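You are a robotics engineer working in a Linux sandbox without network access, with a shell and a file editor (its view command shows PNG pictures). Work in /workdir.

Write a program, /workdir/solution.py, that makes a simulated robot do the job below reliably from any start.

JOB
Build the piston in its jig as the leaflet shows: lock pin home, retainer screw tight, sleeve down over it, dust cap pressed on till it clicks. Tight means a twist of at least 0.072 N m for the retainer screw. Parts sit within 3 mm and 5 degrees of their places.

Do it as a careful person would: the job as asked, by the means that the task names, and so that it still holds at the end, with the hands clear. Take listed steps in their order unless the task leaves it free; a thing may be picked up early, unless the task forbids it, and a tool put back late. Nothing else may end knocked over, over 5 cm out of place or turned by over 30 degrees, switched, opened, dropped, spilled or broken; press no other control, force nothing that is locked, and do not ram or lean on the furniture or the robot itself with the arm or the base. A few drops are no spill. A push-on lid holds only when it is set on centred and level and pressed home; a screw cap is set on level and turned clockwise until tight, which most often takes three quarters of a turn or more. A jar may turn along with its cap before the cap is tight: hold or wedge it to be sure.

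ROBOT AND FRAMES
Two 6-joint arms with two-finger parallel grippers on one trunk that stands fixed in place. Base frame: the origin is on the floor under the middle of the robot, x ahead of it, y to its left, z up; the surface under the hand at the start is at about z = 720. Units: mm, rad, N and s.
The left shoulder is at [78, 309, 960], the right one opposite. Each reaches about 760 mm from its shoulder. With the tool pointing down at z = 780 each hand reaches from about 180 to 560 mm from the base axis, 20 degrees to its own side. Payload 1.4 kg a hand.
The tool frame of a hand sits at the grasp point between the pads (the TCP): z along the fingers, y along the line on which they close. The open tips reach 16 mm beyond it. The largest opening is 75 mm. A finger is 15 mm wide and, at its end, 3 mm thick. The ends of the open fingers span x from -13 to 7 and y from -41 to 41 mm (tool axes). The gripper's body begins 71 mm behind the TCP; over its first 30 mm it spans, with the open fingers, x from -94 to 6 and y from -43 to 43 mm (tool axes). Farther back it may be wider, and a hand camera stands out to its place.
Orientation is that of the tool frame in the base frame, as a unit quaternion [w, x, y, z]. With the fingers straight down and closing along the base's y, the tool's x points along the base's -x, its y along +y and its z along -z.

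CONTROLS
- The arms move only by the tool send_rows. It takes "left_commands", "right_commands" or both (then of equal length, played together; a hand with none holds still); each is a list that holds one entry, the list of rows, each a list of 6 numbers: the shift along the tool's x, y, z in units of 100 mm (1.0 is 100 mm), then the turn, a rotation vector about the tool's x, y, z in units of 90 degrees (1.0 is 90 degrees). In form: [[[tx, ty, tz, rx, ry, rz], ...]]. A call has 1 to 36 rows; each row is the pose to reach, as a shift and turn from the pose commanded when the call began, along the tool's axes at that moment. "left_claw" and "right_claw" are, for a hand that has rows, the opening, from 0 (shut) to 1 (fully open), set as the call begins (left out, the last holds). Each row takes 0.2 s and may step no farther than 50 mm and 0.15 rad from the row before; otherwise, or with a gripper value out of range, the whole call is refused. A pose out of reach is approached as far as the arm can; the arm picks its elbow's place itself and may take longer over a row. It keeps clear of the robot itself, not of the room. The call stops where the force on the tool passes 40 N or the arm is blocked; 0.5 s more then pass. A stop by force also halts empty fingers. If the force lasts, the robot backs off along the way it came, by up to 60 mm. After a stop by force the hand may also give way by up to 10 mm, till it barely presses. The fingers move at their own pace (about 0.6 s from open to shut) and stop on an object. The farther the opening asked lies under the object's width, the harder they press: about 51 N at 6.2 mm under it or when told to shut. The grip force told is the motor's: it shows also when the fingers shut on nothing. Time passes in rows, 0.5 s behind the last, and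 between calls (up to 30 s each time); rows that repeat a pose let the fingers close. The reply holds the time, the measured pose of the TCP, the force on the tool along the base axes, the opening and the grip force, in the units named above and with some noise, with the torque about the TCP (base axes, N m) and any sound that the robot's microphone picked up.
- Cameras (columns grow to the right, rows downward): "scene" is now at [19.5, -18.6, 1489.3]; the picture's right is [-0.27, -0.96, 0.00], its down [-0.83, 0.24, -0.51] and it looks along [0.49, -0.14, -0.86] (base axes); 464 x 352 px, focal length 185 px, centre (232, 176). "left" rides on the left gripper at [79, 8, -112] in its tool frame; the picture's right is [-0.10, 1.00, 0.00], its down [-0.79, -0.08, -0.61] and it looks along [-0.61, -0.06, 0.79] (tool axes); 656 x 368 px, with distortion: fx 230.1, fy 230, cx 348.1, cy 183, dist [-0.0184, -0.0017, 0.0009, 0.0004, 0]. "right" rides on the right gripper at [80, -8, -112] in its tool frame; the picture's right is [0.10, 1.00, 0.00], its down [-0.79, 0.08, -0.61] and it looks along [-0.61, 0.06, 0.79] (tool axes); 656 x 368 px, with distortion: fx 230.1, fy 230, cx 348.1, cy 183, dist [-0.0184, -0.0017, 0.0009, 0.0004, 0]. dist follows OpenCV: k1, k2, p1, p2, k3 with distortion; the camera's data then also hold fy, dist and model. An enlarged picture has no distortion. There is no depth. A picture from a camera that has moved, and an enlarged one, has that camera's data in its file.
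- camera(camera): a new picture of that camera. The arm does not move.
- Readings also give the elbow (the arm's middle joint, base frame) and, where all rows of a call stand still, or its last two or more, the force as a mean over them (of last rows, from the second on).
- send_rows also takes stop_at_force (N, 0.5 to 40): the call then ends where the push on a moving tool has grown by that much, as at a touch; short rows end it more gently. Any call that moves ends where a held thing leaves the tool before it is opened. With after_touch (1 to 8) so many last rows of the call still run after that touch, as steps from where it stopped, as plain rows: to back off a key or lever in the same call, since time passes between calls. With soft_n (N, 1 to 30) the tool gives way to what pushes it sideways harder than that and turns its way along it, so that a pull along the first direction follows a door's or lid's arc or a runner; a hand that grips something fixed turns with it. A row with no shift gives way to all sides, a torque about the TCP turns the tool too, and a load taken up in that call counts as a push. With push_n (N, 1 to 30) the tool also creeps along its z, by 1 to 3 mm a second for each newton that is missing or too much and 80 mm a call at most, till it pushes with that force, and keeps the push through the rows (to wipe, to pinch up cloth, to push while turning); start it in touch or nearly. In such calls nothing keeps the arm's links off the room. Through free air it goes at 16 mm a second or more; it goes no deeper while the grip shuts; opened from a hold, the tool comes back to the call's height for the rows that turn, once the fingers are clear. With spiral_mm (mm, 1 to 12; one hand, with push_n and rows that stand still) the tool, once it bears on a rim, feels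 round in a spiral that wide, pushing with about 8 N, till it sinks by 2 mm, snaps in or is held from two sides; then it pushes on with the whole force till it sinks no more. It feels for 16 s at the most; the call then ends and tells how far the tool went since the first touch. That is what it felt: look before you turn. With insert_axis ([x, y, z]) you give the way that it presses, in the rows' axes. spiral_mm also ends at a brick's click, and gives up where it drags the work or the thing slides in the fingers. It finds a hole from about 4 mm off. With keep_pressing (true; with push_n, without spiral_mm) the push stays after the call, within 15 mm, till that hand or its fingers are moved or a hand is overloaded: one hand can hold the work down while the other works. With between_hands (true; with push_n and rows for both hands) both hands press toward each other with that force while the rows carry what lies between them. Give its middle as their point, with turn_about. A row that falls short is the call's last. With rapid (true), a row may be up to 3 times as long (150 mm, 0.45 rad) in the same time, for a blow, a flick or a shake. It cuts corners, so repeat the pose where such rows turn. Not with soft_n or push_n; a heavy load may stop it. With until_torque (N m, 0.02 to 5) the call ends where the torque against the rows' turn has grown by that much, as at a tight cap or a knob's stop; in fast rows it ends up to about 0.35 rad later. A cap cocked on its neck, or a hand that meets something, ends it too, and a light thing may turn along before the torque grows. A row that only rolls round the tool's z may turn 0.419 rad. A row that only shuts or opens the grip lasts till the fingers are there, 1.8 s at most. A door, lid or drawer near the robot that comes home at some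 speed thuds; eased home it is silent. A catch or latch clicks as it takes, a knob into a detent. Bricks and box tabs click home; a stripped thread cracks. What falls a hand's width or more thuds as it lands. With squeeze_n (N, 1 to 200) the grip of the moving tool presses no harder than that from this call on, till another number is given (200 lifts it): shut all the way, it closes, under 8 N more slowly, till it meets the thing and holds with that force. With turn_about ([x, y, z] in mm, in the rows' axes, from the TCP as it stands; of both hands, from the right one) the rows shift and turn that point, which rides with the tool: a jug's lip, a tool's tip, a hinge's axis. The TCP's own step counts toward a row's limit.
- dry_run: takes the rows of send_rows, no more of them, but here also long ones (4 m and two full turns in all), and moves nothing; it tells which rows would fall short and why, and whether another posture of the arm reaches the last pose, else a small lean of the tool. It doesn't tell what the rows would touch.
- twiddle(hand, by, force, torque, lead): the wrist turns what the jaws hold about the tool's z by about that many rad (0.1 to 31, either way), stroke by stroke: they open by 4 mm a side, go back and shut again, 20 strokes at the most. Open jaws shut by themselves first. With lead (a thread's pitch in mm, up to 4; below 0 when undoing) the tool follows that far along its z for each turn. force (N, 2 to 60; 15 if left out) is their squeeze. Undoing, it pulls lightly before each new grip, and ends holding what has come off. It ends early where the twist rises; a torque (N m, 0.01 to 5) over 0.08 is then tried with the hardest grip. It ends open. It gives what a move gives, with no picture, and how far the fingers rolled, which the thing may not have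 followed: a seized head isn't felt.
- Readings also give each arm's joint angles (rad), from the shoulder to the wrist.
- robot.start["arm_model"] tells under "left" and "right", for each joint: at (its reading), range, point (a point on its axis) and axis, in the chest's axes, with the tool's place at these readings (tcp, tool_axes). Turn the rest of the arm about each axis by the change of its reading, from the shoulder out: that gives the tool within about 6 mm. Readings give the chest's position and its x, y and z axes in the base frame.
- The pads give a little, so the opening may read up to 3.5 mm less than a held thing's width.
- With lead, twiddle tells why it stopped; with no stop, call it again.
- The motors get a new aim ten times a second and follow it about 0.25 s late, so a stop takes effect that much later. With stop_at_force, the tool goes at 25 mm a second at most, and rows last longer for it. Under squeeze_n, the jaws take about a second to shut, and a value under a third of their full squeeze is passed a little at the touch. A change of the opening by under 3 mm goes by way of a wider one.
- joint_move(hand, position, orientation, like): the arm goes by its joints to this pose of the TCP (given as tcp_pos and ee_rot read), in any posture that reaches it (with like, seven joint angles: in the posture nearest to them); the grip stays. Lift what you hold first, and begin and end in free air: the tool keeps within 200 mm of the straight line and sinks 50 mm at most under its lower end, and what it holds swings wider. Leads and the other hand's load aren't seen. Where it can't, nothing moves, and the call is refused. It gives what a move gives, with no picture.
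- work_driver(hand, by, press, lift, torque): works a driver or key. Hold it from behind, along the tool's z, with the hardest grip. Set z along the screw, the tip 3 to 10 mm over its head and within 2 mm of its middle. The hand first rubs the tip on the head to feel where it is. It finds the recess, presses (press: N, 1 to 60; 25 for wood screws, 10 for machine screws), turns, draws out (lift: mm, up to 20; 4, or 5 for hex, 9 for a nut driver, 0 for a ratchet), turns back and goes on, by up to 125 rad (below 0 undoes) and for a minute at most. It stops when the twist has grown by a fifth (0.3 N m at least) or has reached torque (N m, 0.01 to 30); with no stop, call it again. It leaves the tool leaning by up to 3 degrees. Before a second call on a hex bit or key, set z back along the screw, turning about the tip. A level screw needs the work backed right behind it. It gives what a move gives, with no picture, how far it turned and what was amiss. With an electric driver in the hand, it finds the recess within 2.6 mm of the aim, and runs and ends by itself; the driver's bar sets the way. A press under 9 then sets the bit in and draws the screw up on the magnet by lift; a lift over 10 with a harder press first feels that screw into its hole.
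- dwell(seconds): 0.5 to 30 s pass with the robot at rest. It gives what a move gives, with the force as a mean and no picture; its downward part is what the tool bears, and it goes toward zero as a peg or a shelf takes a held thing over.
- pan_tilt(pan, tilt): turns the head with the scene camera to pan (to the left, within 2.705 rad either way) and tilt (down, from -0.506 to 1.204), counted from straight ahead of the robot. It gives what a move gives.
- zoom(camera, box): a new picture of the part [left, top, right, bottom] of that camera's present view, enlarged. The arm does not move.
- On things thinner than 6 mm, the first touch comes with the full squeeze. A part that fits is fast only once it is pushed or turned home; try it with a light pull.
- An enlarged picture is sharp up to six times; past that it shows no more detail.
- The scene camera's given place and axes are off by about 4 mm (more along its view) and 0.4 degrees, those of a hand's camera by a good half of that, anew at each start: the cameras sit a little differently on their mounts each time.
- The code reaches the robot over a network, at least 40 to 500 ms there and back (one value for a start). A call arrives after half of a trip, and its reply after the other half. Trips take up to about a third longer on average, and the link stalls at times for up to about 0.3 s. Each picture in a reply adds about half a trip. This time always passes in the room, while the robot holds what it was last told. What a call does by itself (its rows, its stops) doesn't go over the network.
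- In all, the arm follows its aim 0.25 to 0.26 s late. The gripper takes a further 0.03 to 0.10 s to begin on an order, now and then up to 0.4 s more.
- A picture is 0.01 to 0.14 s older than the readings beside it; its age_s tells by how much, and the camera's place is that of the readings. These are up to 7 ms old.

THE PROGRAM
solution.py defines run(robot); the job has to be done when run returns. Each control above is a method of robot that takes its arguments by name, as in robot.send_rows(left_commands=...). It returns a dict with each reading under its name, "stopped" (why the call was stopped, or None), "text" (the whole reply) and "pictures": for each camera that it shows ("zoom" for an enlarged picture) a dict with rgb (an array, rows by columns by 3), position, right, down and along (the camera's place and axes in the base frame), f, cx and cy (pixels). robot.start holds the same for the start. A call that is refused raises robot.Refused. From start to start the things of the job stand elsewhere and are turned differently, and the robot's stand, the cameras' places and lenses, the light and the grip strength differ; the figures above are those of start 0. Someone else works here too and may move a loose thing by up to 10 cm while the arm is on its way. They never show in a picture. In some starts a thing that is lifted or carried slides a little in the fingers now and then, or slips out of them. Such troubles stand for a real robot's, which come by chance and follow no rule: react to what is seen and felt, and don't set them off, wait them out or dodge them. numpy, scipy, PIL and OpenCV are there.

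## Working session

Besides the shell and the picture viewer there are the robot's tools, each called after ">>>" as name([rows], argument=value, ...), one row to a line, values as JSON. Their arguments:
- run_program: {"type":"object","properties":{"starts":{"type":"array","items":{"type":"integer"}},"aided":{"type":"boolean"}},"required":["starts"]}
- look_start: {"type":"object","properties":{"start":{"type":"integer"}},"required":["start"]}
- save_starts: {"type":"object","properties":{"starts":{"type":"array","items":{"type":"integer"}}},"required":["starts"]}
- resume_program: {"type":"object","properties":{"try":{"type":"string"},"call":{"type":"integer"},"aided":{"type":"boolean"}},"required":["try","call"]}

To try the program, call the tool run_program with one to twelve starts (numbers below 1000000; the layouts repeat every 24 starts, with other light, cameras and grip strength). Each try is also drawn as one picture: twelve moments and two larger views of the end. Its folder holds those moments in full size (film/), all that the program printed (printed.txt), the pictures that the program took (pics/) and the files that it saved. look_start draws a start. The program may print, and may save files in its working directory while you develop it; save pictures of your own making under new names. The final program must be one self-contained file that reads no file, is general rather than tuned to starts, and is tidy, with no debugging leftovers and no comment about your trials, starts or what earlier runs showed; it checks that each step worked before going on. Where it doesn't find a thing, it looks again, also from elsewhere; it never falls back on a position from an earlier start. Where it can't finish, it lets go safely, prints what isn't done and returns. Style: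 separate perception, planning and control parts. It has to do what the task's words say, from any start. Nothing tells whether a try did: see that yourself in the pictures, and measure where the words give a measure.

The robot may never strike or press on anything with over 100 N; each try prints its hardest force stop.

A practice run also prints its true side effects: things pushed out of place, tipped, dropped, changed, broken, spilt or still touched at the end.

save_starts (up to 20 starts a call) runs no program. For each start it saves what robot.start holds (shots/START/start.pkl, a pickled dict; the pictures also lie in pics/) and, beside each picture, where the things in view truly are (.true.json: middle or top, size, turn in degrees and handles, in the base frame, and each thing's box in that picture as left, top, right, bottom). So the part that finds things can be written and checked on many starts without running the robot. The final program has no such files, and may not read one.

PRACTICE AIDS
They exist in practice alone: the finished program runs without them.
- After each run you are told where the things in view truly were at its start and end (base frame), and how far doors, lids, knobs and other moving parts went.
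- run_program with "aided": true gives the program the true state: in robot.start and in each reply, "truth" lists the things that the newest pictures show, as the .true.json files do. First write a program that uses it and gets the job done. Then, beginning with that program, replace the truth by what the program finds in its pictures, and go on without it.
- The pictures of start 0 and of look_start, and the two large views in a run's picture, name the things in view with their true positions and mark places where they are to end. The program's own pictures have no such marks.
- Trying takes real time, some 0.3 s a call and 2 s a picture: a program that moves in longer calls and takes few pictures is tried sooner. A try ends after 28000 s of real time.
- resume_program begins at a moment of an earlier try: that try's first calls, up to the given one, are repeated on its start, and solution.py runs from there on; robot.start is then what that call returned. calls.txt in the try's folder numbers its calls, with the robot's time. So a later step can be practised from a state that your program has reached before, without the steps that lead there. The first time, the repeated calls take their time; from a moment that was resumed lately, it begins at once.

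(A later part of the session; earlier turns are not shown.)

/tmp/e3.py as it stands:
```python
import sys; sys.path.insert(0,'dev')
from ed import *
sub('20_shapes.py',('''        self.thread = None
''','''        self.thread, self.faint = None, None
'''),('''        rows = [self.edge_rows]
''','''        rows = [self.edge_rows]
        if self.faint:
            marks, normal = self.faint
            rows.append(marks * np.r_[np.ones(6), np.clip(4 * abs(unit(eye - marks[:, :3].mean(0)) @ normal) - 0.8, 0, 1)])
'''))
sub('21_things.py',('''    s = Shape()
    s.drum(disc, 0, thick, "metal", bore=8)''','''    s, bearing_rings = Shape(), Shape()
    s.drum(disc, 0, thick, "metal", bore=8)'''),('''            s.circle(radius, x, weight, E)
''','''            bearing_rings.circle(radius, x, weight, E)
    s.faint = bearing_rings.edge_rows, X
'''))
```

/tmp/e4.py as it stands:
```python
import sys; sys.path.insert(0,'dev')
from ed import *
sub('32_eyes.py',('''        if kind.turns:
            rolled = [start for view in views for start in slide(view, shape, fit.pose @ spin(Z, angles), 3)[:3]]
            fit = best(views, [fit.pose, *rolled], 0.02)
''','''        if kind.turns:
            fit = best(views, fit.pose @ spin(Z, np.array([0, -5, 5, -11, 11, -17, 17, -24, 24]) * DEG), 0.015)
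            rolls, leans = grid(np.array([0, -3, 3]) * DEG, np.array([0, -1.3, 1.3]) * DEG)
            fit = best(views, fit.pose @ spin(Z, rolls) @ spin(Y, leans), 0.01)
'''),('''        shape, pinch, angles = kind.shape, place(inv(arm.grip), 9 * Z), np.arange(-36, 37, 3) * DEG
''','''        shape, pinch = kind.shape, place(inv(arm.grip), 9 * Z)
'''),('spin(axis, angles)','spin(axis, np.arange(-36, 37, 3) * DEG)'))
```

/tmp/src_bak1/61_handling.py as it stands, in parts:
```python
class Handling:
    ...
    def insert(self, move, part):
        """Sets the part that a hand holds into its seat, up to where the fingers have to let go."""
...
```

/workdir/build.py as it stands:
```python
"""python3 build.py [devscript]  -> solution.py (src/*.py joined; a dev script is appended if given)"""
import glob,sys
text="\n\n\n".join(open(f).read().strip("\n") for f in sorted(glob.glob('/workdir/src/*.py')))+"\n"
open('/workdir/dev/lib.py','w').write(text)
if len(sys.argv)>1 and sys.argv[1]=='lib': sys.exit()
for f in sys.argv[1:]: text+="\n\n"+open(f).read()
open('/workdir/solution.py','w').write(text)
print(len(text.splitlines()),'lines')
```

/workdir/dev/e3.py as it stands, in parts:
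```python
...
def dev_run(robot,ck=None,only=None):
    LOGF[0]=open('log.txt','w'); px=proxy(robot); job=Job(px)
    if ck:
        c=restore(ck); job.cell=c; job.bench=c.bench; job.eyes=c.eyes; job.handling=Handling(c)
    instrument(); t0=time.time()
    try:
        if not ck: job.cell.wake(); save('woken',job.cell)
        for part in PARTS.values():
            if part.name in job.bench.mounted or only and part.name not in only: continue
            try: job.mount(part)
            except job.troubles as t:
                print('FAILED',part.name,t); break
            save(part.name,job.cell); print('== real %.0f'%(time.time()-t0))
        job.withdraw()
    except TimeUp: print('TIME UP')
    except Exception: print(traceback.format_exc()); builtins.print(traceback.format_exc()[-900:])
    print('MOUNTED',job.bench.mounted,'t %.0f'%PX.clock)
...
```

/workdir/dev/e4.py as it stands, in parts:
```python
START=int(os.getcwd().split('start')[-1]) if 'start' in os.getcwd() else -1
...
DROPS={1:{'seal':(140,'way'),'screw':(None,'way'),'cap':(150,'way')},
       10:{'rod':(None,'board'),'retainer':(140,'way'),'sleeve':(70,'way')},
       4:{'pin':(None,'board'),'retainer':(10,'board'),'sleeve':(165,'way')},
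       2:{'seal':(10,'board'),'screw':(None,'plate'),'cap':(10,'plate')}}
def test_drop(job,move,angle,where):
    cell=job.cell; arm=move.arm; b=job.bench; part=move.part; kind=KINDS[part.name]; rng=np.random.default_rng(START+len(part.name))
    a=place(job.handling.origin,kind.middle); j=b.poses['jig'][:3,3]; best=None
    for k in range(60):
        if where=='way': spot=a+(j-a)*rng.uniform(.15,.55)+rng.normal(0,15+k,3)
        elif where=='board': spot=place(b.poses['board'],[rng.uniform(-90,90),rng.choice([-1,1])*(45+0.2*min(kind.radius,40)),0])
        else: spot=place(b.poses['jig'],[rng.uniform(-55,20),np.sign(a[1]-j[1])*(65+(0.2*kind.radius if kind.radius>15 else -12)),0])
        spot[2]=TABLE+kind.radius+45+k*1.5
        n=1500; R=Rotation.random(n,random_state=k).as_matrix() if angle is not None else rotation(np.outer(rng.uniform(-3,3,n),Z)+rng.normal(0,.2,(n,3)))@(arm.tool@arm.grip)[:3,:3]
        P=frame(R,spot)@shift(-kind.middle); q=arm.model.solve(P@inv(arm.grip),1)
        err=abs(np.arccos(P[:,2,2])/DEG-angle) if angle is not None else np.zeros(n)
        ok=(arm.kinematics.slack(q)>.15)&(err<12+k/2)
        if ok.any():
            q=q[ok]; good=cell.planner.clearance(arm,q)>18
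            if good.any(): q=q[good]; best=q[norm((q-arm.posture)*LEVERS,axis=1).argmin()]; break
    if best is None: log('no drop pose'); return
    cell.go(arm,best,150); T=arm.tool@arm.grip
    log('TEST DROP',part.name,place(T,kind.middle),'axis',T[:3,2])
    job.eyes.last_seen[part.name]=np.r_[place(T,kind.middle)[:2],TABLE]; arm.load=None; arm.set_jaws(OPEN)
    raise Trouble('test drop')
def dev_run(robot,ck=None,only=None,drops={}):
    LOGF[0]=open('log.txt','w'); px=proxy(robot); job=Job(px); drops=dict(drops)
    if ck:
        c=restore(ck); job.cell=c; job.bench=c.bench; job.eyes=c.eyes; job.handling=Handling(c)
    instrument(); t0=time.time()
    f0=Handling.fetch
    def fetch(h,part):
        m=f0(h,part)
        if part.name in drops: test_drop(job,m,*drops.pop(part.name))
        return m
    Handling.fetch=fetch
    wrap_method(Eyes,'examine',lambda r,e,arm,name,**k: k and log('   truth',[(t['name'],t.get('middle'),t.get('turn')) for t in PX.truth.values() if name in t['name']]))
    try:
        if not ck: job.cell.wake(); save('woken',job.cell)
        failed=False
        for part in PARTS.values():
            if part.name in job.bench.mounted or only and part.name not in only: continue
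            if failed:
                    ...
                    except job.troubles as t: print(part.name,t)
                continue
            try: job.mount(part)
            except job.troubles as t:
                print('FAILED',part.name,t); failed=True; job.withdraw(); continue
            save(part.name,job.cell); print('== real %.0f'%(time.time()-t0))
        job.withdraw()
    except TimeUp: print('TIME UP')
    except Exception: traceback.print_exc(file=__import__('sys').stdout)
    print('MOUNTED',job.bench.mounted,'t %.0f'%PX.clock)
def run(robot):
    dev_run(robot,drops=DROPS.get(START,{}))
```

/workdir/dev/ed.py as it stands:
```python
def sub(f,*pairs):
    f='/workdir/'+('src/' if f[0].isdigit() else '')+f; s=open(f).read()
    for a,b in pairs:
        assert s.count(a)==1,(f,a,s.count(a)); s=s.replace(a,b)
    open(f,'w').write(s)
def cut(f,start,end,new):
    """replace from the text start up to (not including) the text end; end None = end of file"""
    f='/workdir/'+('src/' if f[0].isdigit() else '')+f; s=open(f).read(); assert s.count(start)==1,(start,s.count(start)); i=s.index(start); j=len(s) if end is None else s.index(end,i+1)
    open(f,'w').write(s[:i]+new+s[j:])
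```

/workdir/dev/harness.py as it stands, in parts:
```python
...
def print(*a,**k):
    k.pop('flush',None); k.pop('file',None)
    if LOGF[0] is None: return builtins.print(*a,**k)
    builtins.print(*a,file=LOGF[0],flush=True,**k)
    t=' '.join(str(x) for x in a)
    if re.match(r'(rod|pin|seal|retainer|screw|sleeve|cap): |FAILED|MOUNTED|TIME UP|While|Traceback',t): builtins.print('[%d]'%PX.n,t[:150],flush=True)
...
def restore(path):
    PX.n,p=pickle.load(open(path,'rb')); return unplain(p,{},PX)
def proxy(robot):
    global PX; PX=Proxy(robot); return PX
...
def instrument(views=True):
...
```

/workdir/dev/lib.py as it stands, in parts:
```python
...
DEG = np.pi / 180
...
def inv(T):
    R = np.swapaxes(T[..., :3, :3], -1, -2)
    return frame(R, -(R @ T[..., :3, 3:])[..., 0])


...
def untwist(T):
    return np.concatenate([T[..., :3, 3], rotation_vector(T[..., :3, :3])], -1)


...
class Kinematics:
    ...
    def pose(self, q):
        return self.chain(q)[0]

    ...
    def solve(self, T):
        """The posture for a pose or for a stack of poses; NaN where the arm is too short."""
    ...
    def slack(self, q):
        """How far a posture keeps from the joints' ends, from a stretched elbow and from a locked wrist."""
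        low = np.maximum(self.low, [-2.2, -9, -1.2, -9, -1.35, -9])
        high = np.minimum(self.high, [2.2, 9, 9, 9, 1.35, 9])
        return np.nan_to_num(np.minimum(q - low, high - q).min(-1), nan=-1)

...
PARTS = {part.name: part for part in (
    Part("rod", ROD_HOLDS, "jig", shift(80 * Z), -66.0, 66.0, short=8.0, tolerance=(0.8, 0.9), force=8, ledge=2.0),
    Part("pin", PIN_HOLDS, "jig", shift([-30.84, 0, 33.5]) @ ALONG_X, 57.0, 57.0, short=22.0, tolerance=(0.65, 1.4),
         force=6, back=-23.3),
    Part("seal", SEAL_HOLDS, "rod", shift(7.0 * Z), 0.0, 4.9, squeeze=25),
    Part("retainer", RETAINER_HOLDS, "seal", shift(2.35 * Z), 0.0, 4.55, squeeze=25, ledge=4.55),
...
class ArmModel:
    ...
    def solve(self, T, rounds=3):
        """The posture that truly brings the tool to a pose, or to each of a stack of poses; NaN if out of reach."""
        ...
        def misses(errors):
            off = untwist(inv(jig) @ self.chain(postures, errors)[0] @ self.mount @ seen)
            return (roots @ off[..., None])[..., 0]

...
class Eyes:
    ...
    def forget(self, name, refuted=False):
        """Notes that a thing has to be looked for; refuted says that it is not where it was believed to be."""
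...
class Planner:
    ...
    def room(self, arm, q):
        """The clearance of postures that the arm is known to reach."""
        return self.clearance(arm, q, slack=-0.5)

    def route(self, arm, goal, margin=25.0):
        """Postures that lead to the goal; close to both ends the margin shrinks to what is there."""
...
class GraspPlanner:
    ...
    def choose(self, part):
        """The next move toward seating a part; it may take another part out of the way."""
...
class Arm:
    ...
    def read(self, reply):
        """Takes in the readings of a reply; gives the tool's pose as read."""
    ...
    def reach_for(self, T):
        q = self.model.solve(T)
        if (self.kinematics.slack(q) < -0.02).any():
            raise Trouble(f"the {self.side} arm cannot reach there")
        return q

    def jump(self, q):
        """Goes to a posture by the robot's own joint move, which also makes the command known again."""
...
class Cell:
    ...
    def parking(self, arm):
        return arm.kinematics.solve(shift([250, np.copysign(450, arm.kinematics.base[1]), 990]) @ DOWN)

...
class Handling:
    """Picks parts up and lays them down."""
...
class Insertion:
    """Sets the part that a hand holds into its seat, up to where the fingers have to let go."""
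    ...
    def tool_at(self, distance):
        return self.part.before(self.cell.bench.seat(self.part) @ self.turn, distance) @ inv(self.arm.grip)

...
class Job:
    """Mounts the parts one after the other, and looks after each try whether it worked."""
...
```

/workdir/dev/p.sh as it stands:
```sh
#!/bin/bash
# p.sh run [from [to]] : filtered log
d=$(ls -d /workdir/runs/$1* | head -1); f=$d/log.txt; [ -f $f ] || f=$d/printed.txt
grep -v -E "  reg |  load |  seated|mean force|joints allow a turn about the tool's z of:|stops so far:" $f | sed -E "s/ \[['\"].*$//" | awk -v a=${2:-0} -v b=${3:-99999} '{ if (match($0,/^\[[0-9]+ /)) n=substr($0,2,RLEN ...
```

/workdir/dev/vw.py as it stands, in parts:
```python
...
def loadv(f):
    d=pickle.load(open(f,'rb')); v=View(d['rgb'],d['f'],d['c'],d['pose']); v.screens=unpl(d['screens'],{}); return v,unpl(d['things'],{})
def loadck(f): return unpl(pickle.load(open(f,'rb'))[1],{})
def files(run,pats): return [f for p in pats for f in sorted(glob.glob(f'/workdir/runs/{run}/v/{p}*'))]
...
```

```bash
cd /workdir/dev; cat >> e4.py <<'EOF'
EOF
python3 - <<'EOF'
import sys; sys.path.insert(0,'/workdir/dev')
from ed import *
sub('dev/e4.py',('def dev_run(robot,ck=None,only=None,drops={}):','def dev_run(robot,ck=None,only=None,drops={},force=(),lost=None):'),
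('''    instrument(); t0=time.time()
''','''    instrument(); t0=time.time()
    for n in force: job.handling.misses[n]=3
    if lost:
        for a in job.cell.arms: a.read(robot.start); a.load=None; a.jump(a.q)
        job.eyes.forget(lost)
'''),("    except Exception: traceback.print_exc(file=__import__('sys').stdout)","    except Exception: print(traceback.format_exc()); builtins.print(traceback.format_exc()[-900:])"),
('''    dev_run(robot,drops=DROPS.get(START,{}))''','''    if START==119: return dev_run(robot,'/workdir/runs/036_start119/ck_woken.pkl',['rod'],lost='rod')
    dev_run(robot,drops=DROPS.get(START,{}),force=FORCE.get(START,()))'''),
('def test_drop(','FORCE={}\ndef test_drop('))
EOF
cd /workdir; python3 build.py dev/harness.py dev/e4.py; grep -n -B8 -A8 "no free way" runs/036_start108/log.txt | grep -v "  reg" | cut -c1-170;  grep -n -B8 -A3 "no free way" runs/035_start87/log.txt | grep -v "  reg" | cut -c1-170
```

```text
3168 lines
84-[154 355s] line r off [-6.39 -0.51 -1.31] rot [-0.34  1.55 -0.09]
85-[155 356s] line r off [ 1.95  0.87 -1.02] rot [ 0.33 -0.52  0.15]
86-[156 358s] line r off [-4.75 -0.67 -0.99] rot [-0.27  0.64 -0.05]
87-[157 360s] line r off [ 1.47  0.1  -0.05] rot [-0.05  0.01  0.02]
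88-[158 362s] line r off [-1.26  0.36 -1.19] rot [-0.1   0.2  -0.02]
89-[159 364s] jaws r 0 -> 20.6
90-[160 366s] line r off [3.61 0.74 1.72] rot [ 0.12 -0.55  0.  ]
91-[161 366s]   load pin 1 edges [0.5] change [ 0.2  -0.15 -0.32] [0.56 0.56 1.23] w 20.6
92:pin: no free way for the right arm
93-[163 374s]   load pin 1 edges [0.49] change [ 0.3  -0.04  0.14] [-0.15  0.14  0.35] w 20.6
94-[164 377s] line r off [ 0.35 -0.83  0.91] rot [-0.08  0.33 -0.31]
95-[166 380s] jaws r 40.5 -> 40.5
96-[167 383s] line r off [3.63 1.49 3.6 ] rot [ 0.23 -0.66 -0.06]
97-[180 390s] likely pin [[640.0, -155.0, 741.0], [556.0, 49.0, 729.0]]
98-[181 398s] jaws r 75.0 -> 74.9
99-[183 404s] examine pin right {'fallen': True} 0.5 at [ 644.23 -156.57  729.47] [ 0.2   0.97 -0.11] moved [  4.64  -1.68 -11.51] turn [-0.1   0.02  0.43] dz -2.6 scores
100-[183 404s] choose pin right hold 0 seat cost 10.5 spare 18 skew 0 tilt 24 slope 9 | tilt 40 slope 29
60-[123 336s] line r off [ -4.62  -4.35 -10.03] rot [-1.14  1.    0.35]
61-[124 337s] line r off [-1.85 -0.42 -2.41] rot [0.   0.54 0.04]
62-[126 343s] line_up True lead 1 miss [-0.34 -0.14 -0.68 -0.08  0.05 -0.15]
63-[127 345s] advance (-3,) off [1.32 1.19 4.8 ] rot [ 0.31 -0.32  0.28]
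64-[128 347s] advance (-0.3,) off [-0.26  0.31  0.68] rot [0.07 0.06 0.32]
65-[129 349s] jaws r 0 -> 20.7
66-[130 352s] line r off [-3.64 -2.13 -7.  ] rot [-0.64  0.97 -0.02]
67-[131 352s]   load pin 1 edges [0.54] change [-1.49  2.74 -0.  ] [-0.04 -0.57 -3.14] w 20.7
68:pin: no free way for the right arm
69-[133 363s]   load pin 1 edges [0.44] change [ 1.41 -3.39  0.47] [0.4  0.63 4.67] w 20.7
70-[134 369s] line r off [-1.93  1.03  2.01] rot [ 0.12  0.36 -0.18]
71-[136 372s] jaws r 40.5 -> 40.8
```

>>> resume_program(try="036_start119", call=73)

```text
start 119: the program crashed; ended at 199 s after 0 calls; force stops 0; side effects: none; picture: runs/037_start119/film.png
truly, at the start (base frame, mm): piston rod middle [625.0, -58.0, 741.0], turned 169.0 degrees; lock pin middle [415.0, 133.0, 729.0], turned 27.0 degrees; cup seal middle [444.0, -320.0, 745.0], turned -81.0 degrees; cup retainer middle [456.0, -399.0, 745.0], turned -81.0 degrees; flanged sleeve middle [395.0, -35.0, 746.0], turned -44.0 degrees; retainer screw middle [357.0, -378.0, 728.0], turned 5.0 degrees; dust cap middle [497.0, 242.0, 730.0], turned -172.0 degrees; white seal board middle [448.0, -344.0, 733.0], turned -81.0 degrees; electric cross screwdriver middle [599.0, -400.0, 879.0], turned -90.0 degrees; way bar (green end pushed in: it drives in; red: o middle [594.0, -400.0, 828.0], slid to 5.0 (shut -5.0, open 5.0); piston fork middle [580.0, 50.0, 758.0], turned -90.0 degrees; electric cross screwdriver shaft middle [600.0, -400.0, 775.0], turned to -0.0 degrees (shut 0.0, open 360.0)
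truly, at the end (base frame, mm): piston rod middle [645.0, 3.0, 737.0], turned 103.0 degrees; lock pin middle [415.0, 133.0, 729.0], turned 27.0 degrees; cup seal middle [444.0, -320.0, 745.0], turned -81.0 degrees; cup retainer middle [456.0, -399.0, 745.0], turned -81.0 degrees; flanged sleeve middle [395.0, -35.0, 746.0], turned -44.0 degrees; dust cap middle [497.0, 242.0, 730.0], turned -172.0 degrees; piston fork middle [580.0, 50.0, 758.0], turned -90.0 degrees; leaflet middle [817.0, -150.0, 853.0], turned -104.0 degrees
truly, parts that move: way bar (green end pushed in: it drives in; red: o slides from -5 (shut) to 5 (open) mm: 5 at the start, 5 to 5 on the way, 5 at the end; electric cross screwdriver shaft turns from 0 (shut) to 360 (open) degrees: -0 at the start, -0 to -0 on the way, -0 at the end
Traceback (most recent call last):
  File "solution.py", line 3167, in run
    if START==119: return dev_run(robot,'/workdir/runs/036_start119/ck_woken.pkl',['rod'],lost='rod')
                          ~~~~~~~^^^^^^^^^^^^^^^^^^^^^^^^^^^^^^^^^^^^^^^^^^^^^^^^^^^^^^^^^^^^^^^^^^^^
  File "solution.py", line 3130, in dev_run
    LOGF[0]=open('log.txt','w'); px=proxy(robot); job=Job(px); drops=dict(drops)
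                                                      ~~~^^^^
  File "solution.py", line 2853, in __init__
    self.cell = Cell(robot)
                ~~~~^^^^^^^
  File "solution.py", line 2380, in __init__
    self.arms = [Arm(robot, side) for side in ("left", "right")]
                 ~~~^^^^^^^^^^^^^
  File "solution.py", line 2111, in __init__
    self.lens = {key: start["pictures"][side][key] for key in ("f", "cx", "cy")}
                      ~~~~~~~~~~~~~~~~~^^^^^^
KeyError: 'left'
```

```bash
cd /workdir/dev; python3 - <<'EOF'
import sys; sys.path.insert(0,'/workdir/dev')
from ed import *
sub('dev/e4.py',('''px=proxy(robot); job=Job(px); drops=dict(drops)
    if ck:
        c=restore(ck); job.cell=c; job.bench=c.bench; job.eyes=c.eyes; job.handling=Handling(c)
''','''px=proxy(robot); drops=dict(drops)
    if ck:
        c=restore(ck); globals()['Cell']=lambda r: c
    job=Job(px)
'''))
EOF
cd /workdir; python3 build.py dev/harness.py dev/e4.py;  W=170 dev/p.sh 036_start108 145 152;  W=170 dev/p.sh 035_start87 112 122; W=170 dev/p.sh 035_start87 136 160 | grep -E "choose|examine"
```

```text
3169 lines
[145 336s] jaws r 75.0 -> 74.6
[147 342s] examine pin right  0.48 at [ 643.33 -154.84  729.47] [ 0.2   0.97 -0.1 ] moved [-3.38  1.81  0.  ] turn [ 0.02 -0.    0.85] dz 0.8 scores [0.48 0.48]
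[148 345s] line r off [ 0.65  0.79 -0.76] rot [-0.01 -0.25  0.29]
[149 347s] line r off [2.44 1.7  1.7 ] rot [-0.01 -0.47  0.23]
[150 347s] refine pin score 0.47 seen 1.00 moved [-0.02  0.11  0.  ] turn [ 0.18 -0.04 -0.01] dz 0.9
[151 349s] line r off [4.4  2.83 6.15] rot [ 0.63 -1.34  0.28]
[152 351s] advance (-0.3,) off [1.75 3.43 0.5 ] rot [ 0.49 -0.73  0.37]
[116 314s] choose pin right hold 0 seat cost 4.1 spare 18 skew 0 tilt 22 slope 0 | tilt 29 slope 0
[118 324s] examine pin right  0.46 at [545.47  24.42 729.51] [ 0.92  0.39 -0.1 ] moved [1.72 1.41 0.  ] turn [ 0.09 -0.21  0.05] dz 0.9 scores [0.46 0.46]
[119 329s] line r off [ 0.85 -0.87 -0.89] rot [-0.05 -0.47  0.26]
[120 331s] line r off [-0.33 -1.96 -0.85] rot [-0.34  0.12 -0.  ]
[121 331s] refine pin score 0.45 seen 1.00 moved [-0.16 -1.07  0.  ] turn [-0.01  0.01 -0.07] dz -1.0
[122 334s] line r off [-2.32 -2.71 -3.47] rot [-0.49  0.57 -0.36]
[153 402s] examine pin right {'fallen': True} 0.49 at [541.61  25.9  729.47] [ 0.92  0.37 -0.11] moved [  7.28   1.31 -11.57] turn [-0.01  0.04 -0.59] dz -1.1 scores [0.4
[153 402s] choose pin left hold 0 seat cost 4.4 spare 18 skew 0 tilt 22 slope 0 | tilt 29 slope 0
[157 426s] examine pin left  0.51 at [542.22  25.17 729.47] [ 0.92  0.38 -0.1 ] moved [ 0.61 -0.73  0.  ] turn [ 0.02 -0.06  0.15] dz 0.1 scores [0.51 0.51]
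```

>>> resume_program(try="036_start119", call=73)

```text
start 119: the program ran to its end; ended at 484 s after 115 calls; force stops 0; side effects: none; picture: runs/038_start119/film.png
truly, at the start (base frame, mm): piston rod middle [625.0, -58.0, 741.0], turned 169.0 degrees; lock pin middle [415.0, 133.0, 729.0], turned 27.0 degrees; cup seal middle [444.0, -320.0, 745.0], turned -81.0 degrees; cup retainer middle [456.0, -399.0, 745.0], turned -81.0 degrees; flanged sleeve middle [395.0, -35.0, 746.0], turned -44.0 degrees; retainer screw middle [357.0, -378.0, 728.0], turned 5.0 degrees; dust cap middle [497.0, 242.0, 730.0], turned -172.0 degrees; white seal board middle [448.0, -344.0, 733.0], turned -81.0 degrees; electric cross screwdriver middle [599.0, -400.0, 879.0], turned -90.0 degrees; way bar (green end pushed in: it drives in; red: o middle [594.0, -400.0, 828.0], slid to 5.0 (shut -5.0, open 5.0); piston fork middle [580.0, 50.0, 758.0], turned -90.0 degrees; electric cross screwdriver shaft middle [600.0, -400.0, 775.0], turned to -0.0 degrees (shut 0.0, open 360.0)
truly, at the end (base frame, mm): piston rod middle [520.0, -150.0, 773.0], turned 90.0 degrees; lock pin middle [415.0, 133.0, 729.0], turned 27.0 degrees; cup seal middle [444.0, -320.0, 745.0], turned -81.0 degrees; cup retainer middle [456.0, -399.0, 745.0], turned -81.0 degrees; flanged sleeve middle [395.0, -35.0, 746.0], turned -44.0 degrees; retainer screw middle [357.0, -378.0, 728.0], turned 5.0 degrees; dust cap middle [497.0, 242.0, 730.0], turned -172.0 degrees; white seal board middle [448.0, -344.0, 733.0], turned -81.0 degrees; electric cross screwdriver middle [599.0, -400.0, 879.0], turned -90.0 degrees; way bar (green end pushed in: it drives in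; red: o middle [594.0, -400.0, 828.0], slid to 5.0 (shut -5.0, open 5.0); electric cross screwdriver shaft middle [600.0, -400.0, 775.0], turned to -0.0 degrees (shut 0.0, open 360.0)
truly, parts that move: way bar (green end pushed in: it drives in; red: o slides from -5 (shut) to 5 (open) mm: 5 at the start, 5 to 5 on the way, 5 at the end; electric cross screwdriver shaft turns from 0 (shut) to 360 (open) degrees: -0 at the start, -0 to -0 on the way, -0 at the end
[161] MOUNTED ['jig', 'rod'] t 484
```

```bash
cd /workdir; W=170 X="line_up|lean" dev/p.sh 038_start119; cd dev; cat > t75.py <<'EOF'
from vw import *
import time
for run,name in (('036_start108','pin'),('035_start87','pin')):
    c=loadck(f'/workdir/runs/{run}/ck_rod.pkl'); b=c.bench; L,R=c.arms; P=c.planner; part=PARTS[name]
    for a in c.arms: a.q=c.parking(a); a.play=np.zeros(6)
    f=files(run,['*grip_pin*'])[0]; v,th=loadv(f); T=th[-1][1]; arm=R
    m=c.grasps.choose(part); print(m.arm.side,m.cost,m.seats)
    tool=v.pose@inv(arm.model.mount); arm.q=arm.model.solve(tool); arm.load=name; arm.grip=inv(tool)@T; arm.width=20.6; del b.poses[name]
    print('grip diff',untwist(arm.grip@m.grasp)*np.repeat([1,1/DEG],3))
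    ins=Insertion(c,m); goal=arm.reach_for(ins.tool_at(part.entry+14)); print('q',arm.q/DEG,'goal',goal/DEG,'room',P.room(arm,np.array([arm.q,goal])),'slack',arm.kinematics.slack(np.array([arm.q,goal])))
    for k in range(6):
        t=time.time()
        try: print(len(P.route(arm,goal)),'%.1f'%(time.time()-t))
        except NoWay as e: print(e,'%.1f'%(time.time()-t))
EOF
python3 t75.py
```

```text
[61 207s] likely rod [[646.0, 9.0, 736.0]]
[62 228s] jaws r 75.0 -> 75.0
[64 235s] examine rod right {'fallen': True} 0.52 at [645.96  10.18 736.17] [0.96 0.16 0.23] moved [-0.2   1.03  0.56] turn [-0.43  0.45  0.22] dz -2.7 scores [0.3  0.48 
[64 235s]    truth []
[64 235s] choose rod right hold 0 LAY cost 7.6 spare 17 skew 0 tilt 51 slope 6 | tilt 53 slope 0
[66 260s] examine rod right  0.32 at [653.9   13.03 736.17] [0.97 0.12 0.22] moved [7.94 2.85 0.  ] turn [-2.69  0.33 -3.02] dz 0.0 scores [0.32 0.3  0.3  0.27 0.3 ]
[67 268s] line r off [0.17 0.15 0.54] rot [ 0.2  -0.22 -0.42]
[68 269s] line r off [3.87 2.09 7.45] rot [ 0.62 -0.99  0.49]
[69 269s] refine rod score 0.33 seen 0.99 moved [-3.84 -1.22  0.  ] turn [ 0.16 -1.69  0.18] dz -1.0
[70 274s] line r off [-2.54 -1.46 -8.5 ] rot [-0.38  1.07 -0.16]
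[71 276s] line r off [-1.65 -1.48 -5.4 ] rot [-0.45  0.48  0.13]
[72 278s] line r off [3.15 0.52 0.55] rot [ 0.33 -0.42 -0.14]
[75 285s] advance (-3,) off [-4.45 -2.4  -7.73] rot [-0.93  1.52  0.57]
[76 287s] line r off [3.76 1.12 6.67] rot [ 0.44 -1.16 -0.18]
[80 297s] advance (-3,) off [1.34 1.1  1.94] rot [ 0.71 -0.51  0.4 ]
[81 299s] advance (-0.3,) off [-1.63 -0.39 -5.28] rot [0.4  0.06 0.38]
[82 301s] line r off [-0.25 -1.45 -2.13] rot [-0.32  0.2  -0.19]
[83 303s] line r off [ 1.58  0.5  -0.16] rot [ 0.17 -0.42 -0.1 ]
[86 310s] advance (-3,) off [-0.82  0.35  2.33] rot [-0.1   0.63  0.13]
[87 312s] advance (-0.3,) off [-2.01 -1.03 -2.95] rot [-0.24  1.06  0.13]
[88 314s] jaws r 0 -> 45.6
[89 316s] line r off [ -4.31  -2.84 -11.38] rot [-0.64  1.19 -0.05]
[94 339s] line r off [-2.86 -0.56 -0.08] rot [ 0.64  0.59 -0.03]
[96 342s] jaws r 65.1 -> 64.9
[97 348s] line r off [ 1.44 -1.51  0.96] rot [-0.18 -0.61  0.33]
[97 348s] choose rod right hold 0 seat cost 2.9 spare 17 skew 0 tilt -35 slope 0 | tilt 40 slope 0
[98 351s] jaws r 75.0 -> 74.8
[100 357s] examine rod right  0.49 at [ 296.36 -245.88  735.82] [0.01 0.97 0.26] moved [-3.64 -5.88  0.  ] turn [0.15 2.54 0.15] dz 3.6 scores [0.49 0.23 0.49 0.27 0.27]
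[101 365s] line r off [-1.25  0.33 -0.63] rot [ 0.21  0.82 -0.11]
[102 367s] line r off [2.27 0.98 1.01] rot [ 0.19 -0.41 -0.  ]
[103 367s] refine rod score 0.49 seen 1.00 moved [-0.13 -0.24  0.  ] turn [-0.06  0.25 -0.08] dz -0.9
[104 370s] line r off [-0.33  0.91 -1.09] rot [ 0.59 -0.   -0.3 ]
[105 372s] jaws r 0 -> 46.0
[106 375s] line r off [ 1.58  1.09 -2.9 ] rot [ 0.35 -0.44 -0.01]
[113 391s] measure rod tip [-8.85  1.11 74.11] axis [2.02 1.18] spin 0.1
[114 399s] line r off [-0.36  1.02 -1.65] rot [0.17 0.64 0.78]
[123 411s] measure rod tip [ 0.83 -0.15 70.93] axis [-0.39 -0.57] spin -0.0
[132 429s] measure rod tip [ 0.04  0.25 70.14] axis [-0.44 -0.38] spin 0.3
[137 437s] measure rod tip [ 1.5   1.08 71.19] axis [-0.87 -0.49] spin 0.3
[138 444s] advance (1.0,) off [-0.18  0.61  1.95] rot [ 0.25 -0.08  0.32]
[147 461s] feed None left -1.7
[152 462s] measure rod tip [-0.39  0.06  6.79] axis [ 0.08 -0.27] spin 0.1
[154 467s] jaws r 57.1 -> 56.8
[155 470s] line r off [-1.88 -0.23 -4.06] rot [-0.12  0.31  0.02]
[159 470s] inspect rod score 0.43 edges 0.57 worst 0.49 col 0.89 [-0.55 -0.24  0.36 -0.09 -0.2   0.09] misfit [0.36 0.6  0.22]
== checkpoint rod call 159 t 470 cpu 87
== real 221
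MOUNTED
right 9.818376076795252 True
grip diff [ 0.06 -0.17 -1.1   0.23 -0.18  0.36]
q [  9.79  67.58 -42.97 -43.72  20.91  69.19] goal [  12.91   23.69   61.04 -122.83   21.2   -26.41] room [31.02  7.04] slack [0.45 0.42]
3 4.7
no free way for the right arm 7.6
no free way for the right arm 7.8
3 3.7
3 6.4
no free way for the right arm 8.8
right 4.8295587418912564 True
grip diff [-0.51 -0.36  0.83  0.5   3.13  0.14]
q [ 33.98  60.21 -26.84 -54.71  -3.17 -12.33] goal [ 39.18  25.13  43.51 -94.53 -18.25 -36.56] room [18.25 10.35] slack [0.73 0.72]
3 1.7
no free way for the right arm 6.7
no free way for the right arm 6.7
3 2.2
2 4.5
3 3.4
```

```bash
cd /workdir; wc -l src/*.py; cat src/40_planner.py
```

```text
    27 src/00_head.py
   109 src/10_geometry.py
   141 src/20_shapes.py
   186 src/21_things.py
    77 src/22_kinematics.py
   245 src/23_parts.py
   102 src/24_arm_model.py
   289 src/30_vision.py
   132 src/31_find.py
   329 src/32_eyes.py
   161 src/40_planner.py
   259 src/41_grasps.py
   291 src/50_arm.py
   129 src/60_cell.py
   152 src/61_handling.py
   181 src/62_fitting.py
   101 src/70_job.py
  2911 total
# ======================================================================================================
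# Planning
# ======================================================================================================

LEVERS = np.array([500, 500, 400, 280, 280, 170])
ROOM = [Prism(shift([0, 0, 700]), [183, 450, 200]), Prism(shift([0, 0, 1200]), [60, 60, 400], 60),
        Prism(shift([900, 0, 900]), [100, 900, 400])]
FAR = 60.0
BATCH = 250


class Planner:
    """Finds postures and ways that keep the arms clear of the things, of the room and of each other."""

    def __init__(self, bench, arms):
        self.bench, self.arms = bench, arms
        self.random = np.random.default_rng(0)

    def load_balls(self, arm):
        if arm.load is None:
            return NO_BALLS
        skin = place(arm.grip, self.bench.shapes[arm.load].skin)
        return np.c_[skin, np.ones(len(skin))][::1 + len(skin) // 60]

    def taken_up_by(self, arm):
        """The balls that cover an arm where it is and where it is about to go."""
        spots, sizes = arm.model.balls(np.array([arm.posture, *arm.reserved]), arm.width, self.load_balls(arm))
        return spots.reshape(-1, 3), np.tile(sizes, len(spots))

    def clearance(self, arm, q, opening=None, extra=None, but=(), alone=False, slack=0.04):
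        """For each posture, the least distance of arm, hand and load from all but the things in but (up to FAR).

        It is -FAR for a posture that has less than that slack to the ends of the arm's range.
        """
        q = np.atleast_2d(q)
        if len(q) > BATCH:
            batches = np.array_split(q, len(q) // BATCH + 1)
            return np.concatenate([self.clearance(arm, batch, opening, extra, but, alone, slack) for batch in batches])
        least = np.full(len(q), -FAR)
        ok = arm.kinematics.slack(q) > slack
        if ok.any():
            centres, radii = arm.model.balls(q[ok], arm.width if opening is None else opening,
                                             self.load_balls(arm) if extra is None else extra)
            gaps = np.minimum(centres[..., 2] - TABLE - radii, FAR)
            radii = np.broadcast_to(radii, gaps.shape)
            squares = (centres ** 2).sum(-1)
            for prism in self.bench.prisms(but) + ROOM:
                middle = prism.pose[:3, 3]
                near = squares - 2 * centres @ middle + middle @ middle < (norm(prism.half) + radii + gaps) ** 2
                near[:, :3] = False
                if near.any():
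                    gaps[near] = np.minimum(gaps[near], prism.distance(centres[near]) - radii[near])
            least[ok] = gaps.min(1)
            if not alone:
                spots, sizes = self.taken_up_by(arm.other)
                apart = np.sqrt(abs(squares[..., None] - 2 * centres @ spots.T + (spots ** 2).sum(1)))
                least[ok] = np.minimum(least[ok], (apart - sizes - radii[..., None]).min((1, 2)) - 10)
        return least

    def risk(self, arm, q, opening):
        """A cost for postures near to the things that a touch would upset; their places are known only from afar."""
        centres, radii = arm.model.balls(q, opening)
        prisms = self.bench.prisms([name for name in self.bench.poses if name not in ("driver", "leaflet")])
        gaps = np.min([(prism.distance(centres) - radii).min(1) for prism in prisms], 0, initial=FAR)
        return 4 * np.exp(-np.maximum(gaps, 0) / 5)

    def room(self, arm, q):
        """The clearance of postures that the arm is known to reach."""
        return self.clearance(arm, q, slack=-0.5)

    def route(self, arm, goal, margin=25.0):
        """Postures that lead to the goal; close to both ends the margin shrinks to what is there."""
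        ends = np.array([arm.posture, goal])
        poses, room = arm.model.tool(ends), self.room(arm, ends)
        nodes = np.vstack([ends, self.stopovers(arm, poses, margin)])
        lengths = norm((nodes[:, None] - nodes) * LEVERS, axis=2) + 30
        checked = set()
        for _ in range(150):
            total, previous = dijkstra(lengths, indices=0, return_predecessors=True)
            if total[1] > 1e6:
                break
            stops = [1]
            while stops[0]:
                stops.insert(0, previous[stops[0]])
            for a, b in zip(stops, stops[1:]):
                if (a, b) not in checked:
                    q = np.linspace(nodes[a], nodes[b], int(lengths[a, b] / 14) + 2)
                    away = norm(arm.model.tool(q)[:, None, :3, 3] - poses[:, :3, 3], axis=2)
                    if (self.room(arm, q) < np.minimum(margin, (room - 1.5 + 0.25 * away).min(1))).any():
                        lengths[a, b] = lengths[b, a] = 1e7
                        break
                    checked.add((a, b))
            else:
                return nodes[stops[1:]]
        if margin > 15:
            return self.route(arm, goal, 14.0)
        raise NoWay(f"no free way for the {arm.side} arm")

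    def stopovers(self, arm, ends, margin):
        """Free postures above and behind both ends of a way, and scattered between them."""
        random, count = self.random, 150
        inward = unit((arm.kinematics.base - ends[:, :3, 3]) * [1, 1, 0])
        near = [shift(up * Z + back * inward[i]) @ ends[i] for i in (0, 1) for up, back in
                ((30, 0), (60, 0), (110, 0), (180, 0), (40, 40), (90, 60), (160, 90), (0, 60), (30, 130))]
        near += [T @ shift(-back * Z) for T in ends for back in (40, 90)]
        poses = between(ends[0], ends[1], count - 1)
        poses[:, :3, :3] = rotation(np.outer(random.normal(0, 0.4, count), Z)) @ poses[:, :3, :3]
        poses[:, :3, 3] += random.normal(0, 90, (count, 3)) + 60 * Z + 70 * inward.mean(0)
        q = arm.model.solve(np.vstack([near, poses]), 1)
        needed = np.r_[np.full(len(near), min(margin, 8)), np.full(count, margin + 5)]
        return q[self.clearance(arm, q) > needed][:70]

    def viewpoints(self, arm, target, distances, margin=25.0, lift=(12, 26), but=(), count=1500):
        """Free postures, and their cameras' places, from which the hand's camera sees a target past its fingers."""
        random = self.random
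        wrist = random.uniform([-1.5, -1.0, -1.9], [0.3, 1.0, 1.9], (count, 3))
        toward = spin(Z, bearing(target - arm.kinematics.base))
        R = toward @ spin(Y, wrist[:, 0]) @ spin(X, wrist[:, 1]) @ spin(Z, wrist[:, 2]) @ DOWN
        aside, up = random.uniform(-0.3, 0.3, count), random.uniform(*lift, count) * DEG
        seen_at = unit(np.c_[aside, -np.tan(up), np.ones(count)]) * random.uniform(*distances, (count, 1))
        q = arm.model.solve(shift(target) @ R @ shift(-place(arm.model.mount, seen_at)), 1)
        q = q[self.clearance(arm, q, slack=0.1) > margin]
        eyes = (arm.model.tool(q) @ arm.model.mount)[:, :3, 3]
        clear = ~self.things_hide(eyes, target, but) & ~self.arm_hides(arm.other, eyes, target)
        return q[clear], eyes[clear]

    def lookout(self, arm, target, but):
        """A new posture from which a hand sees the target from low down and across the other hand's line of sight."""
        across = bearing(arm.other.camera[:3, 3] - target)
        for distances, margin in itertools.product(((165, 260), (260, 400)), (30, 18)):
            q, eyes = self.viewpoints(arm, target, distances, margin, but=but, count=3000)
            if len(q):
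                way = unit(eyes - target)
                cost = 2 * np.cos(bearing(way) - across) ** 2 + 6 * (way[:, 2] - 0.42) ** 2
                cost += norm(eyes - target, axis=1) / 120 + 2 * np.maximum(way[:, 0] - 0.2, 0) + 0.15 / arm.kinematics.slack(q)
                cost += np.exp(-(norm(eyes - arm.camera[:3, 3], axis=1) / 70) ** 2)
                return q[cost.argmin()]
        return None

    def overlook(self, target, distances, slope, but=()):
        """The hand, and its posture, that sees a spot on the table from most nearly that slope; None for both if none does."""
        best = (0.7, None, None)
        for arm in self.arms:
            q, eyes = self.viewpoints(arm, target, distances, 35, but=but)
            cost = abs(unit(eyes - target)[:, 2] - np.sin(slope)) + 0.03 / arm.kinematics.slack(q)
            if len(q) and cost.min() < best[0]:
                best = cost.min(), arm, q[cost.argmin()]
        return best[1:]

    def things_hide(self, eyes, target, but=()):
        """For which of the eyes a thing stands before the target."""
        lines = target + unit(eyes - target)[:, None] * np.arange(12, 130, 8)[:, None]
        return np.any([prism.distance(lines).min(1) < 2 for prism in self.bench.prisms(but)], 0)

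    @staticmethod
    def arm_hides(arm, eyes, target):
        ways = unit(eyes - target)
        spots, sizes = arm.model.balls(arm.posture, arm.width)
        along = np.clip(ways @ (spots - target).T, 0, norm(eyes - target, axis=1)[:, None])
        gaps = norm(target + along[..., None] * ways[:, None] - spots, axis=2) - sizes
        return ((gaps < np.minimum(6, 0.2 * along)) & (along > 4)).any(1)
```

```bash
cd /workdir; cat dev/t75.py; cat dev/e4.py; cat dev/e3.py
```

```text
from vw import *
import time
for run,name in (('036_start108','pin'),('035_start87','pin')):
    c=loadck(f'/workdir/runs/{run}/ck_rod.pkl'); b=c.bench; L,R=c.arms; P=c.planner; part=PARTS[name]
    for a in c.arms: a.q=c.parking(a); a.play=np.zeros(6)
    f=files(run,['*grip_pin*'])[0]; v,th=loadv(f); T=th[-1][1]; arm=R
    m=c.grasps.choose(part); print(m.arm.side,m.cost,m.seats)
    tool=v.pose@inv(arm.model.mount); arm.q=arm.model.solve(tool); arm.load=name; arm.grip=inv(tool)@T; arm.width=20.6; del b.poses[name]
    print('grip diff',untwist(arm.grip@m.grasp)*np.repeat([1,1/DEG],3))
    ins=Insertion(c,m); goal=arm.reach_for(ins.tool_at(part.entry+14)); print('q',arm.q/DEG,'goal',goal/DEG,'room',P.room(arm,np.array([arm.q,goal])),'slack',arm.kinematics.slack(np.array([arm.q,goal])))
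    for k in range(6):
        t=time.time()
        try: print(len(P.route(arm,goal)),'%.1f'%(time.time()-t))
        except NoWay as e: print(e,'%.1f'%(time.time()-t))
START=int(os.getcwd().split('start')[-1]) if 'start' in os.getcwd() else -1
# part: (angle from upright or None, where)
DROPS={1:{'seal':(140,'way'),'screw':(None,'way'),'cap':(150,'way')},
       10:{'rod':(None,'board'),'retainer':(140,'way'),'sleeve':(70,'way')},
       4:{'pin':(None,'board'),'retainer':(10,'board'),'sleeve':(165,'way')},
       2:{'seal':(10,'board'),'screw':(None,'plate'),'cap':(10,'plate')}}
FORCE={}
def test_drop(job,move,angle,where):
    cell=job.cell; arm=move.arm; b=job.bench; part=move.part; kind=KINDS[part.name]; rng=np.random.default_rng(START+len(part.name))
    a=place(job.handling.origin,kind.middle); j=b.poses['jig'][:3,3]; best=None
    for k in range(60):
        if where=='way': spot=a+(j-a)*rng.uniform(.15,.55)+rng.normal(0,15+k,3)
        elif where=='board': spot=place(b.poses['board'],[rng.uniform(-90,90),rng.choice([-1,1])*(45+0.2*min(kind.radius,40)),0])
        else: spot=place(b.poses['jig'],[rng.uniform(-55,20),np.sign(a[1]-j[1])*(65+(0.2*kind.radius if kind.radius>15 else -12)),0])
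        spot[2]=TABLE+kind.radius+45+k*1.5
        n=1500; R=Rotation.random(n,random_state=k).as_matrix() if angle is not None else rotation(np.outer(rng.uniform(-3,3,n),Z)+rng.normal(0,.2,(n,3)))@(arm.tool@arm.grip)[:3,:3]
        P=frame(R,spot)@shift(-kind.middle); q=arm.model.solve(P@inv(arm.grip),1)
        err=abs(np.arccos(P[:,2,2])/DEG-angle) if angle is not None else np.zeros(n)
        ok=(arm.kinematics.slack(q)>.15)&(err<12+k/2)
        if ok.any():
            q=q[ok]; good=cell.planner.clearance(arm,q)>18
            if good.any(): q=q[good]; best=q[norm((q-arm.posture)*LEVERS,axis=1).argmin()]; break
    if best is None: log('no drop pose'); return
    cell.go(arm,best,150); T=arm.tool@arm.grip
    log('TEST DROP',part.name,place(T,kind.middle),'axis',T[:3,2])
    job.eyes.last_seen[part.name]=np.r_[place(T,kind.middle)[:2],TABLE]; arm.load=None; arm.set_jaws(OPEN)
    raise Trouble('test drop')
def dev_run(robot,ck=None,only=None,drops={},force=(),lost=None):
    LOGF[0]=open('log.txt','w'); px=proxy(robot); drops=dict(drops)
    if ck:
        c=restore(ck); globals()['Cell']=lambda r: c
    job=Job(px)
    instrument(); t0=time.time()
    for n in force: job.handling.misses[n]=3
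    if lost:
        for a in job.cell.arms: a.read(robot.start); a.load=None; a.jump(a.q)
        job.eyes.forget(lost)
    f0=Handling.fetch
    def fetch(h,part):
        m=f0(h,part)
        if part.name in drops: test_drop(job,m,*drops.pop(part.name))
        return m
    Handling.fetch=fetch
    wrap_method(Eyes,'examine',lambda r,e,arm,name,**k: k and log('   truth',[(t['name'],t.get('middle'),t.get('turn')) for t in PX.truth.values() if name in t['name']]))
    try:
        if not ck: job.cell.wake(); save('woken',job.cell)
        failed=False
        for part in PARTS.values():
            if part.name in job.bench.mounted or only and part.name not in only: continue
            if failed:
                if part.name not in drops: continue
                for k in range(4):
                    try:
                        if k: job.recover(part)
                        m=job.handling.fetch(part); log('FETCHED',part.name); job.handling.lay_down(m,job.handling.origin); break
                    except job.troubles as t: print(part.name,t)
                continue
            try: job.mount(part)
            except job.troubles as t:
                print('FAILED',part.name,t); failed=True; job.withdraw(); continue
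            save(part.name,job.cell); print('== real %.0f'%(time.time()-t0))
        job.withdraw()
    except TimeUp: print('TIME UP')
    except Exception: print(traceback.format_exc()); builtins.print(traceback.format_exc()[-900:])
    print('MOUNTED',job.bench.mounted,'t %.0f'%PX.clock)
def run(robot):
    if START==119: return dev_run(robot,'/workdir/runs/036_start119/ck_woken.pkl',['rod'],lost='rod')
    dev_run(robot,drops=DROPS.get(START,{}),force=FORCE.get(START,()))
START=int(os.getcwd().split('start')[-1]) if 'start' in os.getcwd() else -1
def dev_run(robot,ck=None,only=None):
    LOGF[0]=open('log.txt','w'); px=proxy(robot); job=Job(px)
    if ck:
        c=restore(ck); job.cell=c; job.bench=c.bench; job.eyes=c.eyes; job.handling=Handling(c)
    instrument(); t0=time.time()
    try:
        if not ck: job.cell.wake(); save('woken',job.cell)
        for part in PARTS.values():
            if part.name in job.bench.mounted or only and part.name not in only: continue
            try: job.mount(part)
            except job.troubles as t:
                print('FAILED',part.name,t); break
            save(part.name,job.cell); print('== real %.0f'%(time.time()-t0))
        job.withdraw()
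    except TimeUp: print('TIME UP')
    except Exception: print(traceback.format_exc()); builtins.print(traceback.format_exc()[-900:])
    print('MOUNTED',job.bench.mounted,'t %.0f'%PX.clock)
def run(robot):
    dev_run(robot)
```

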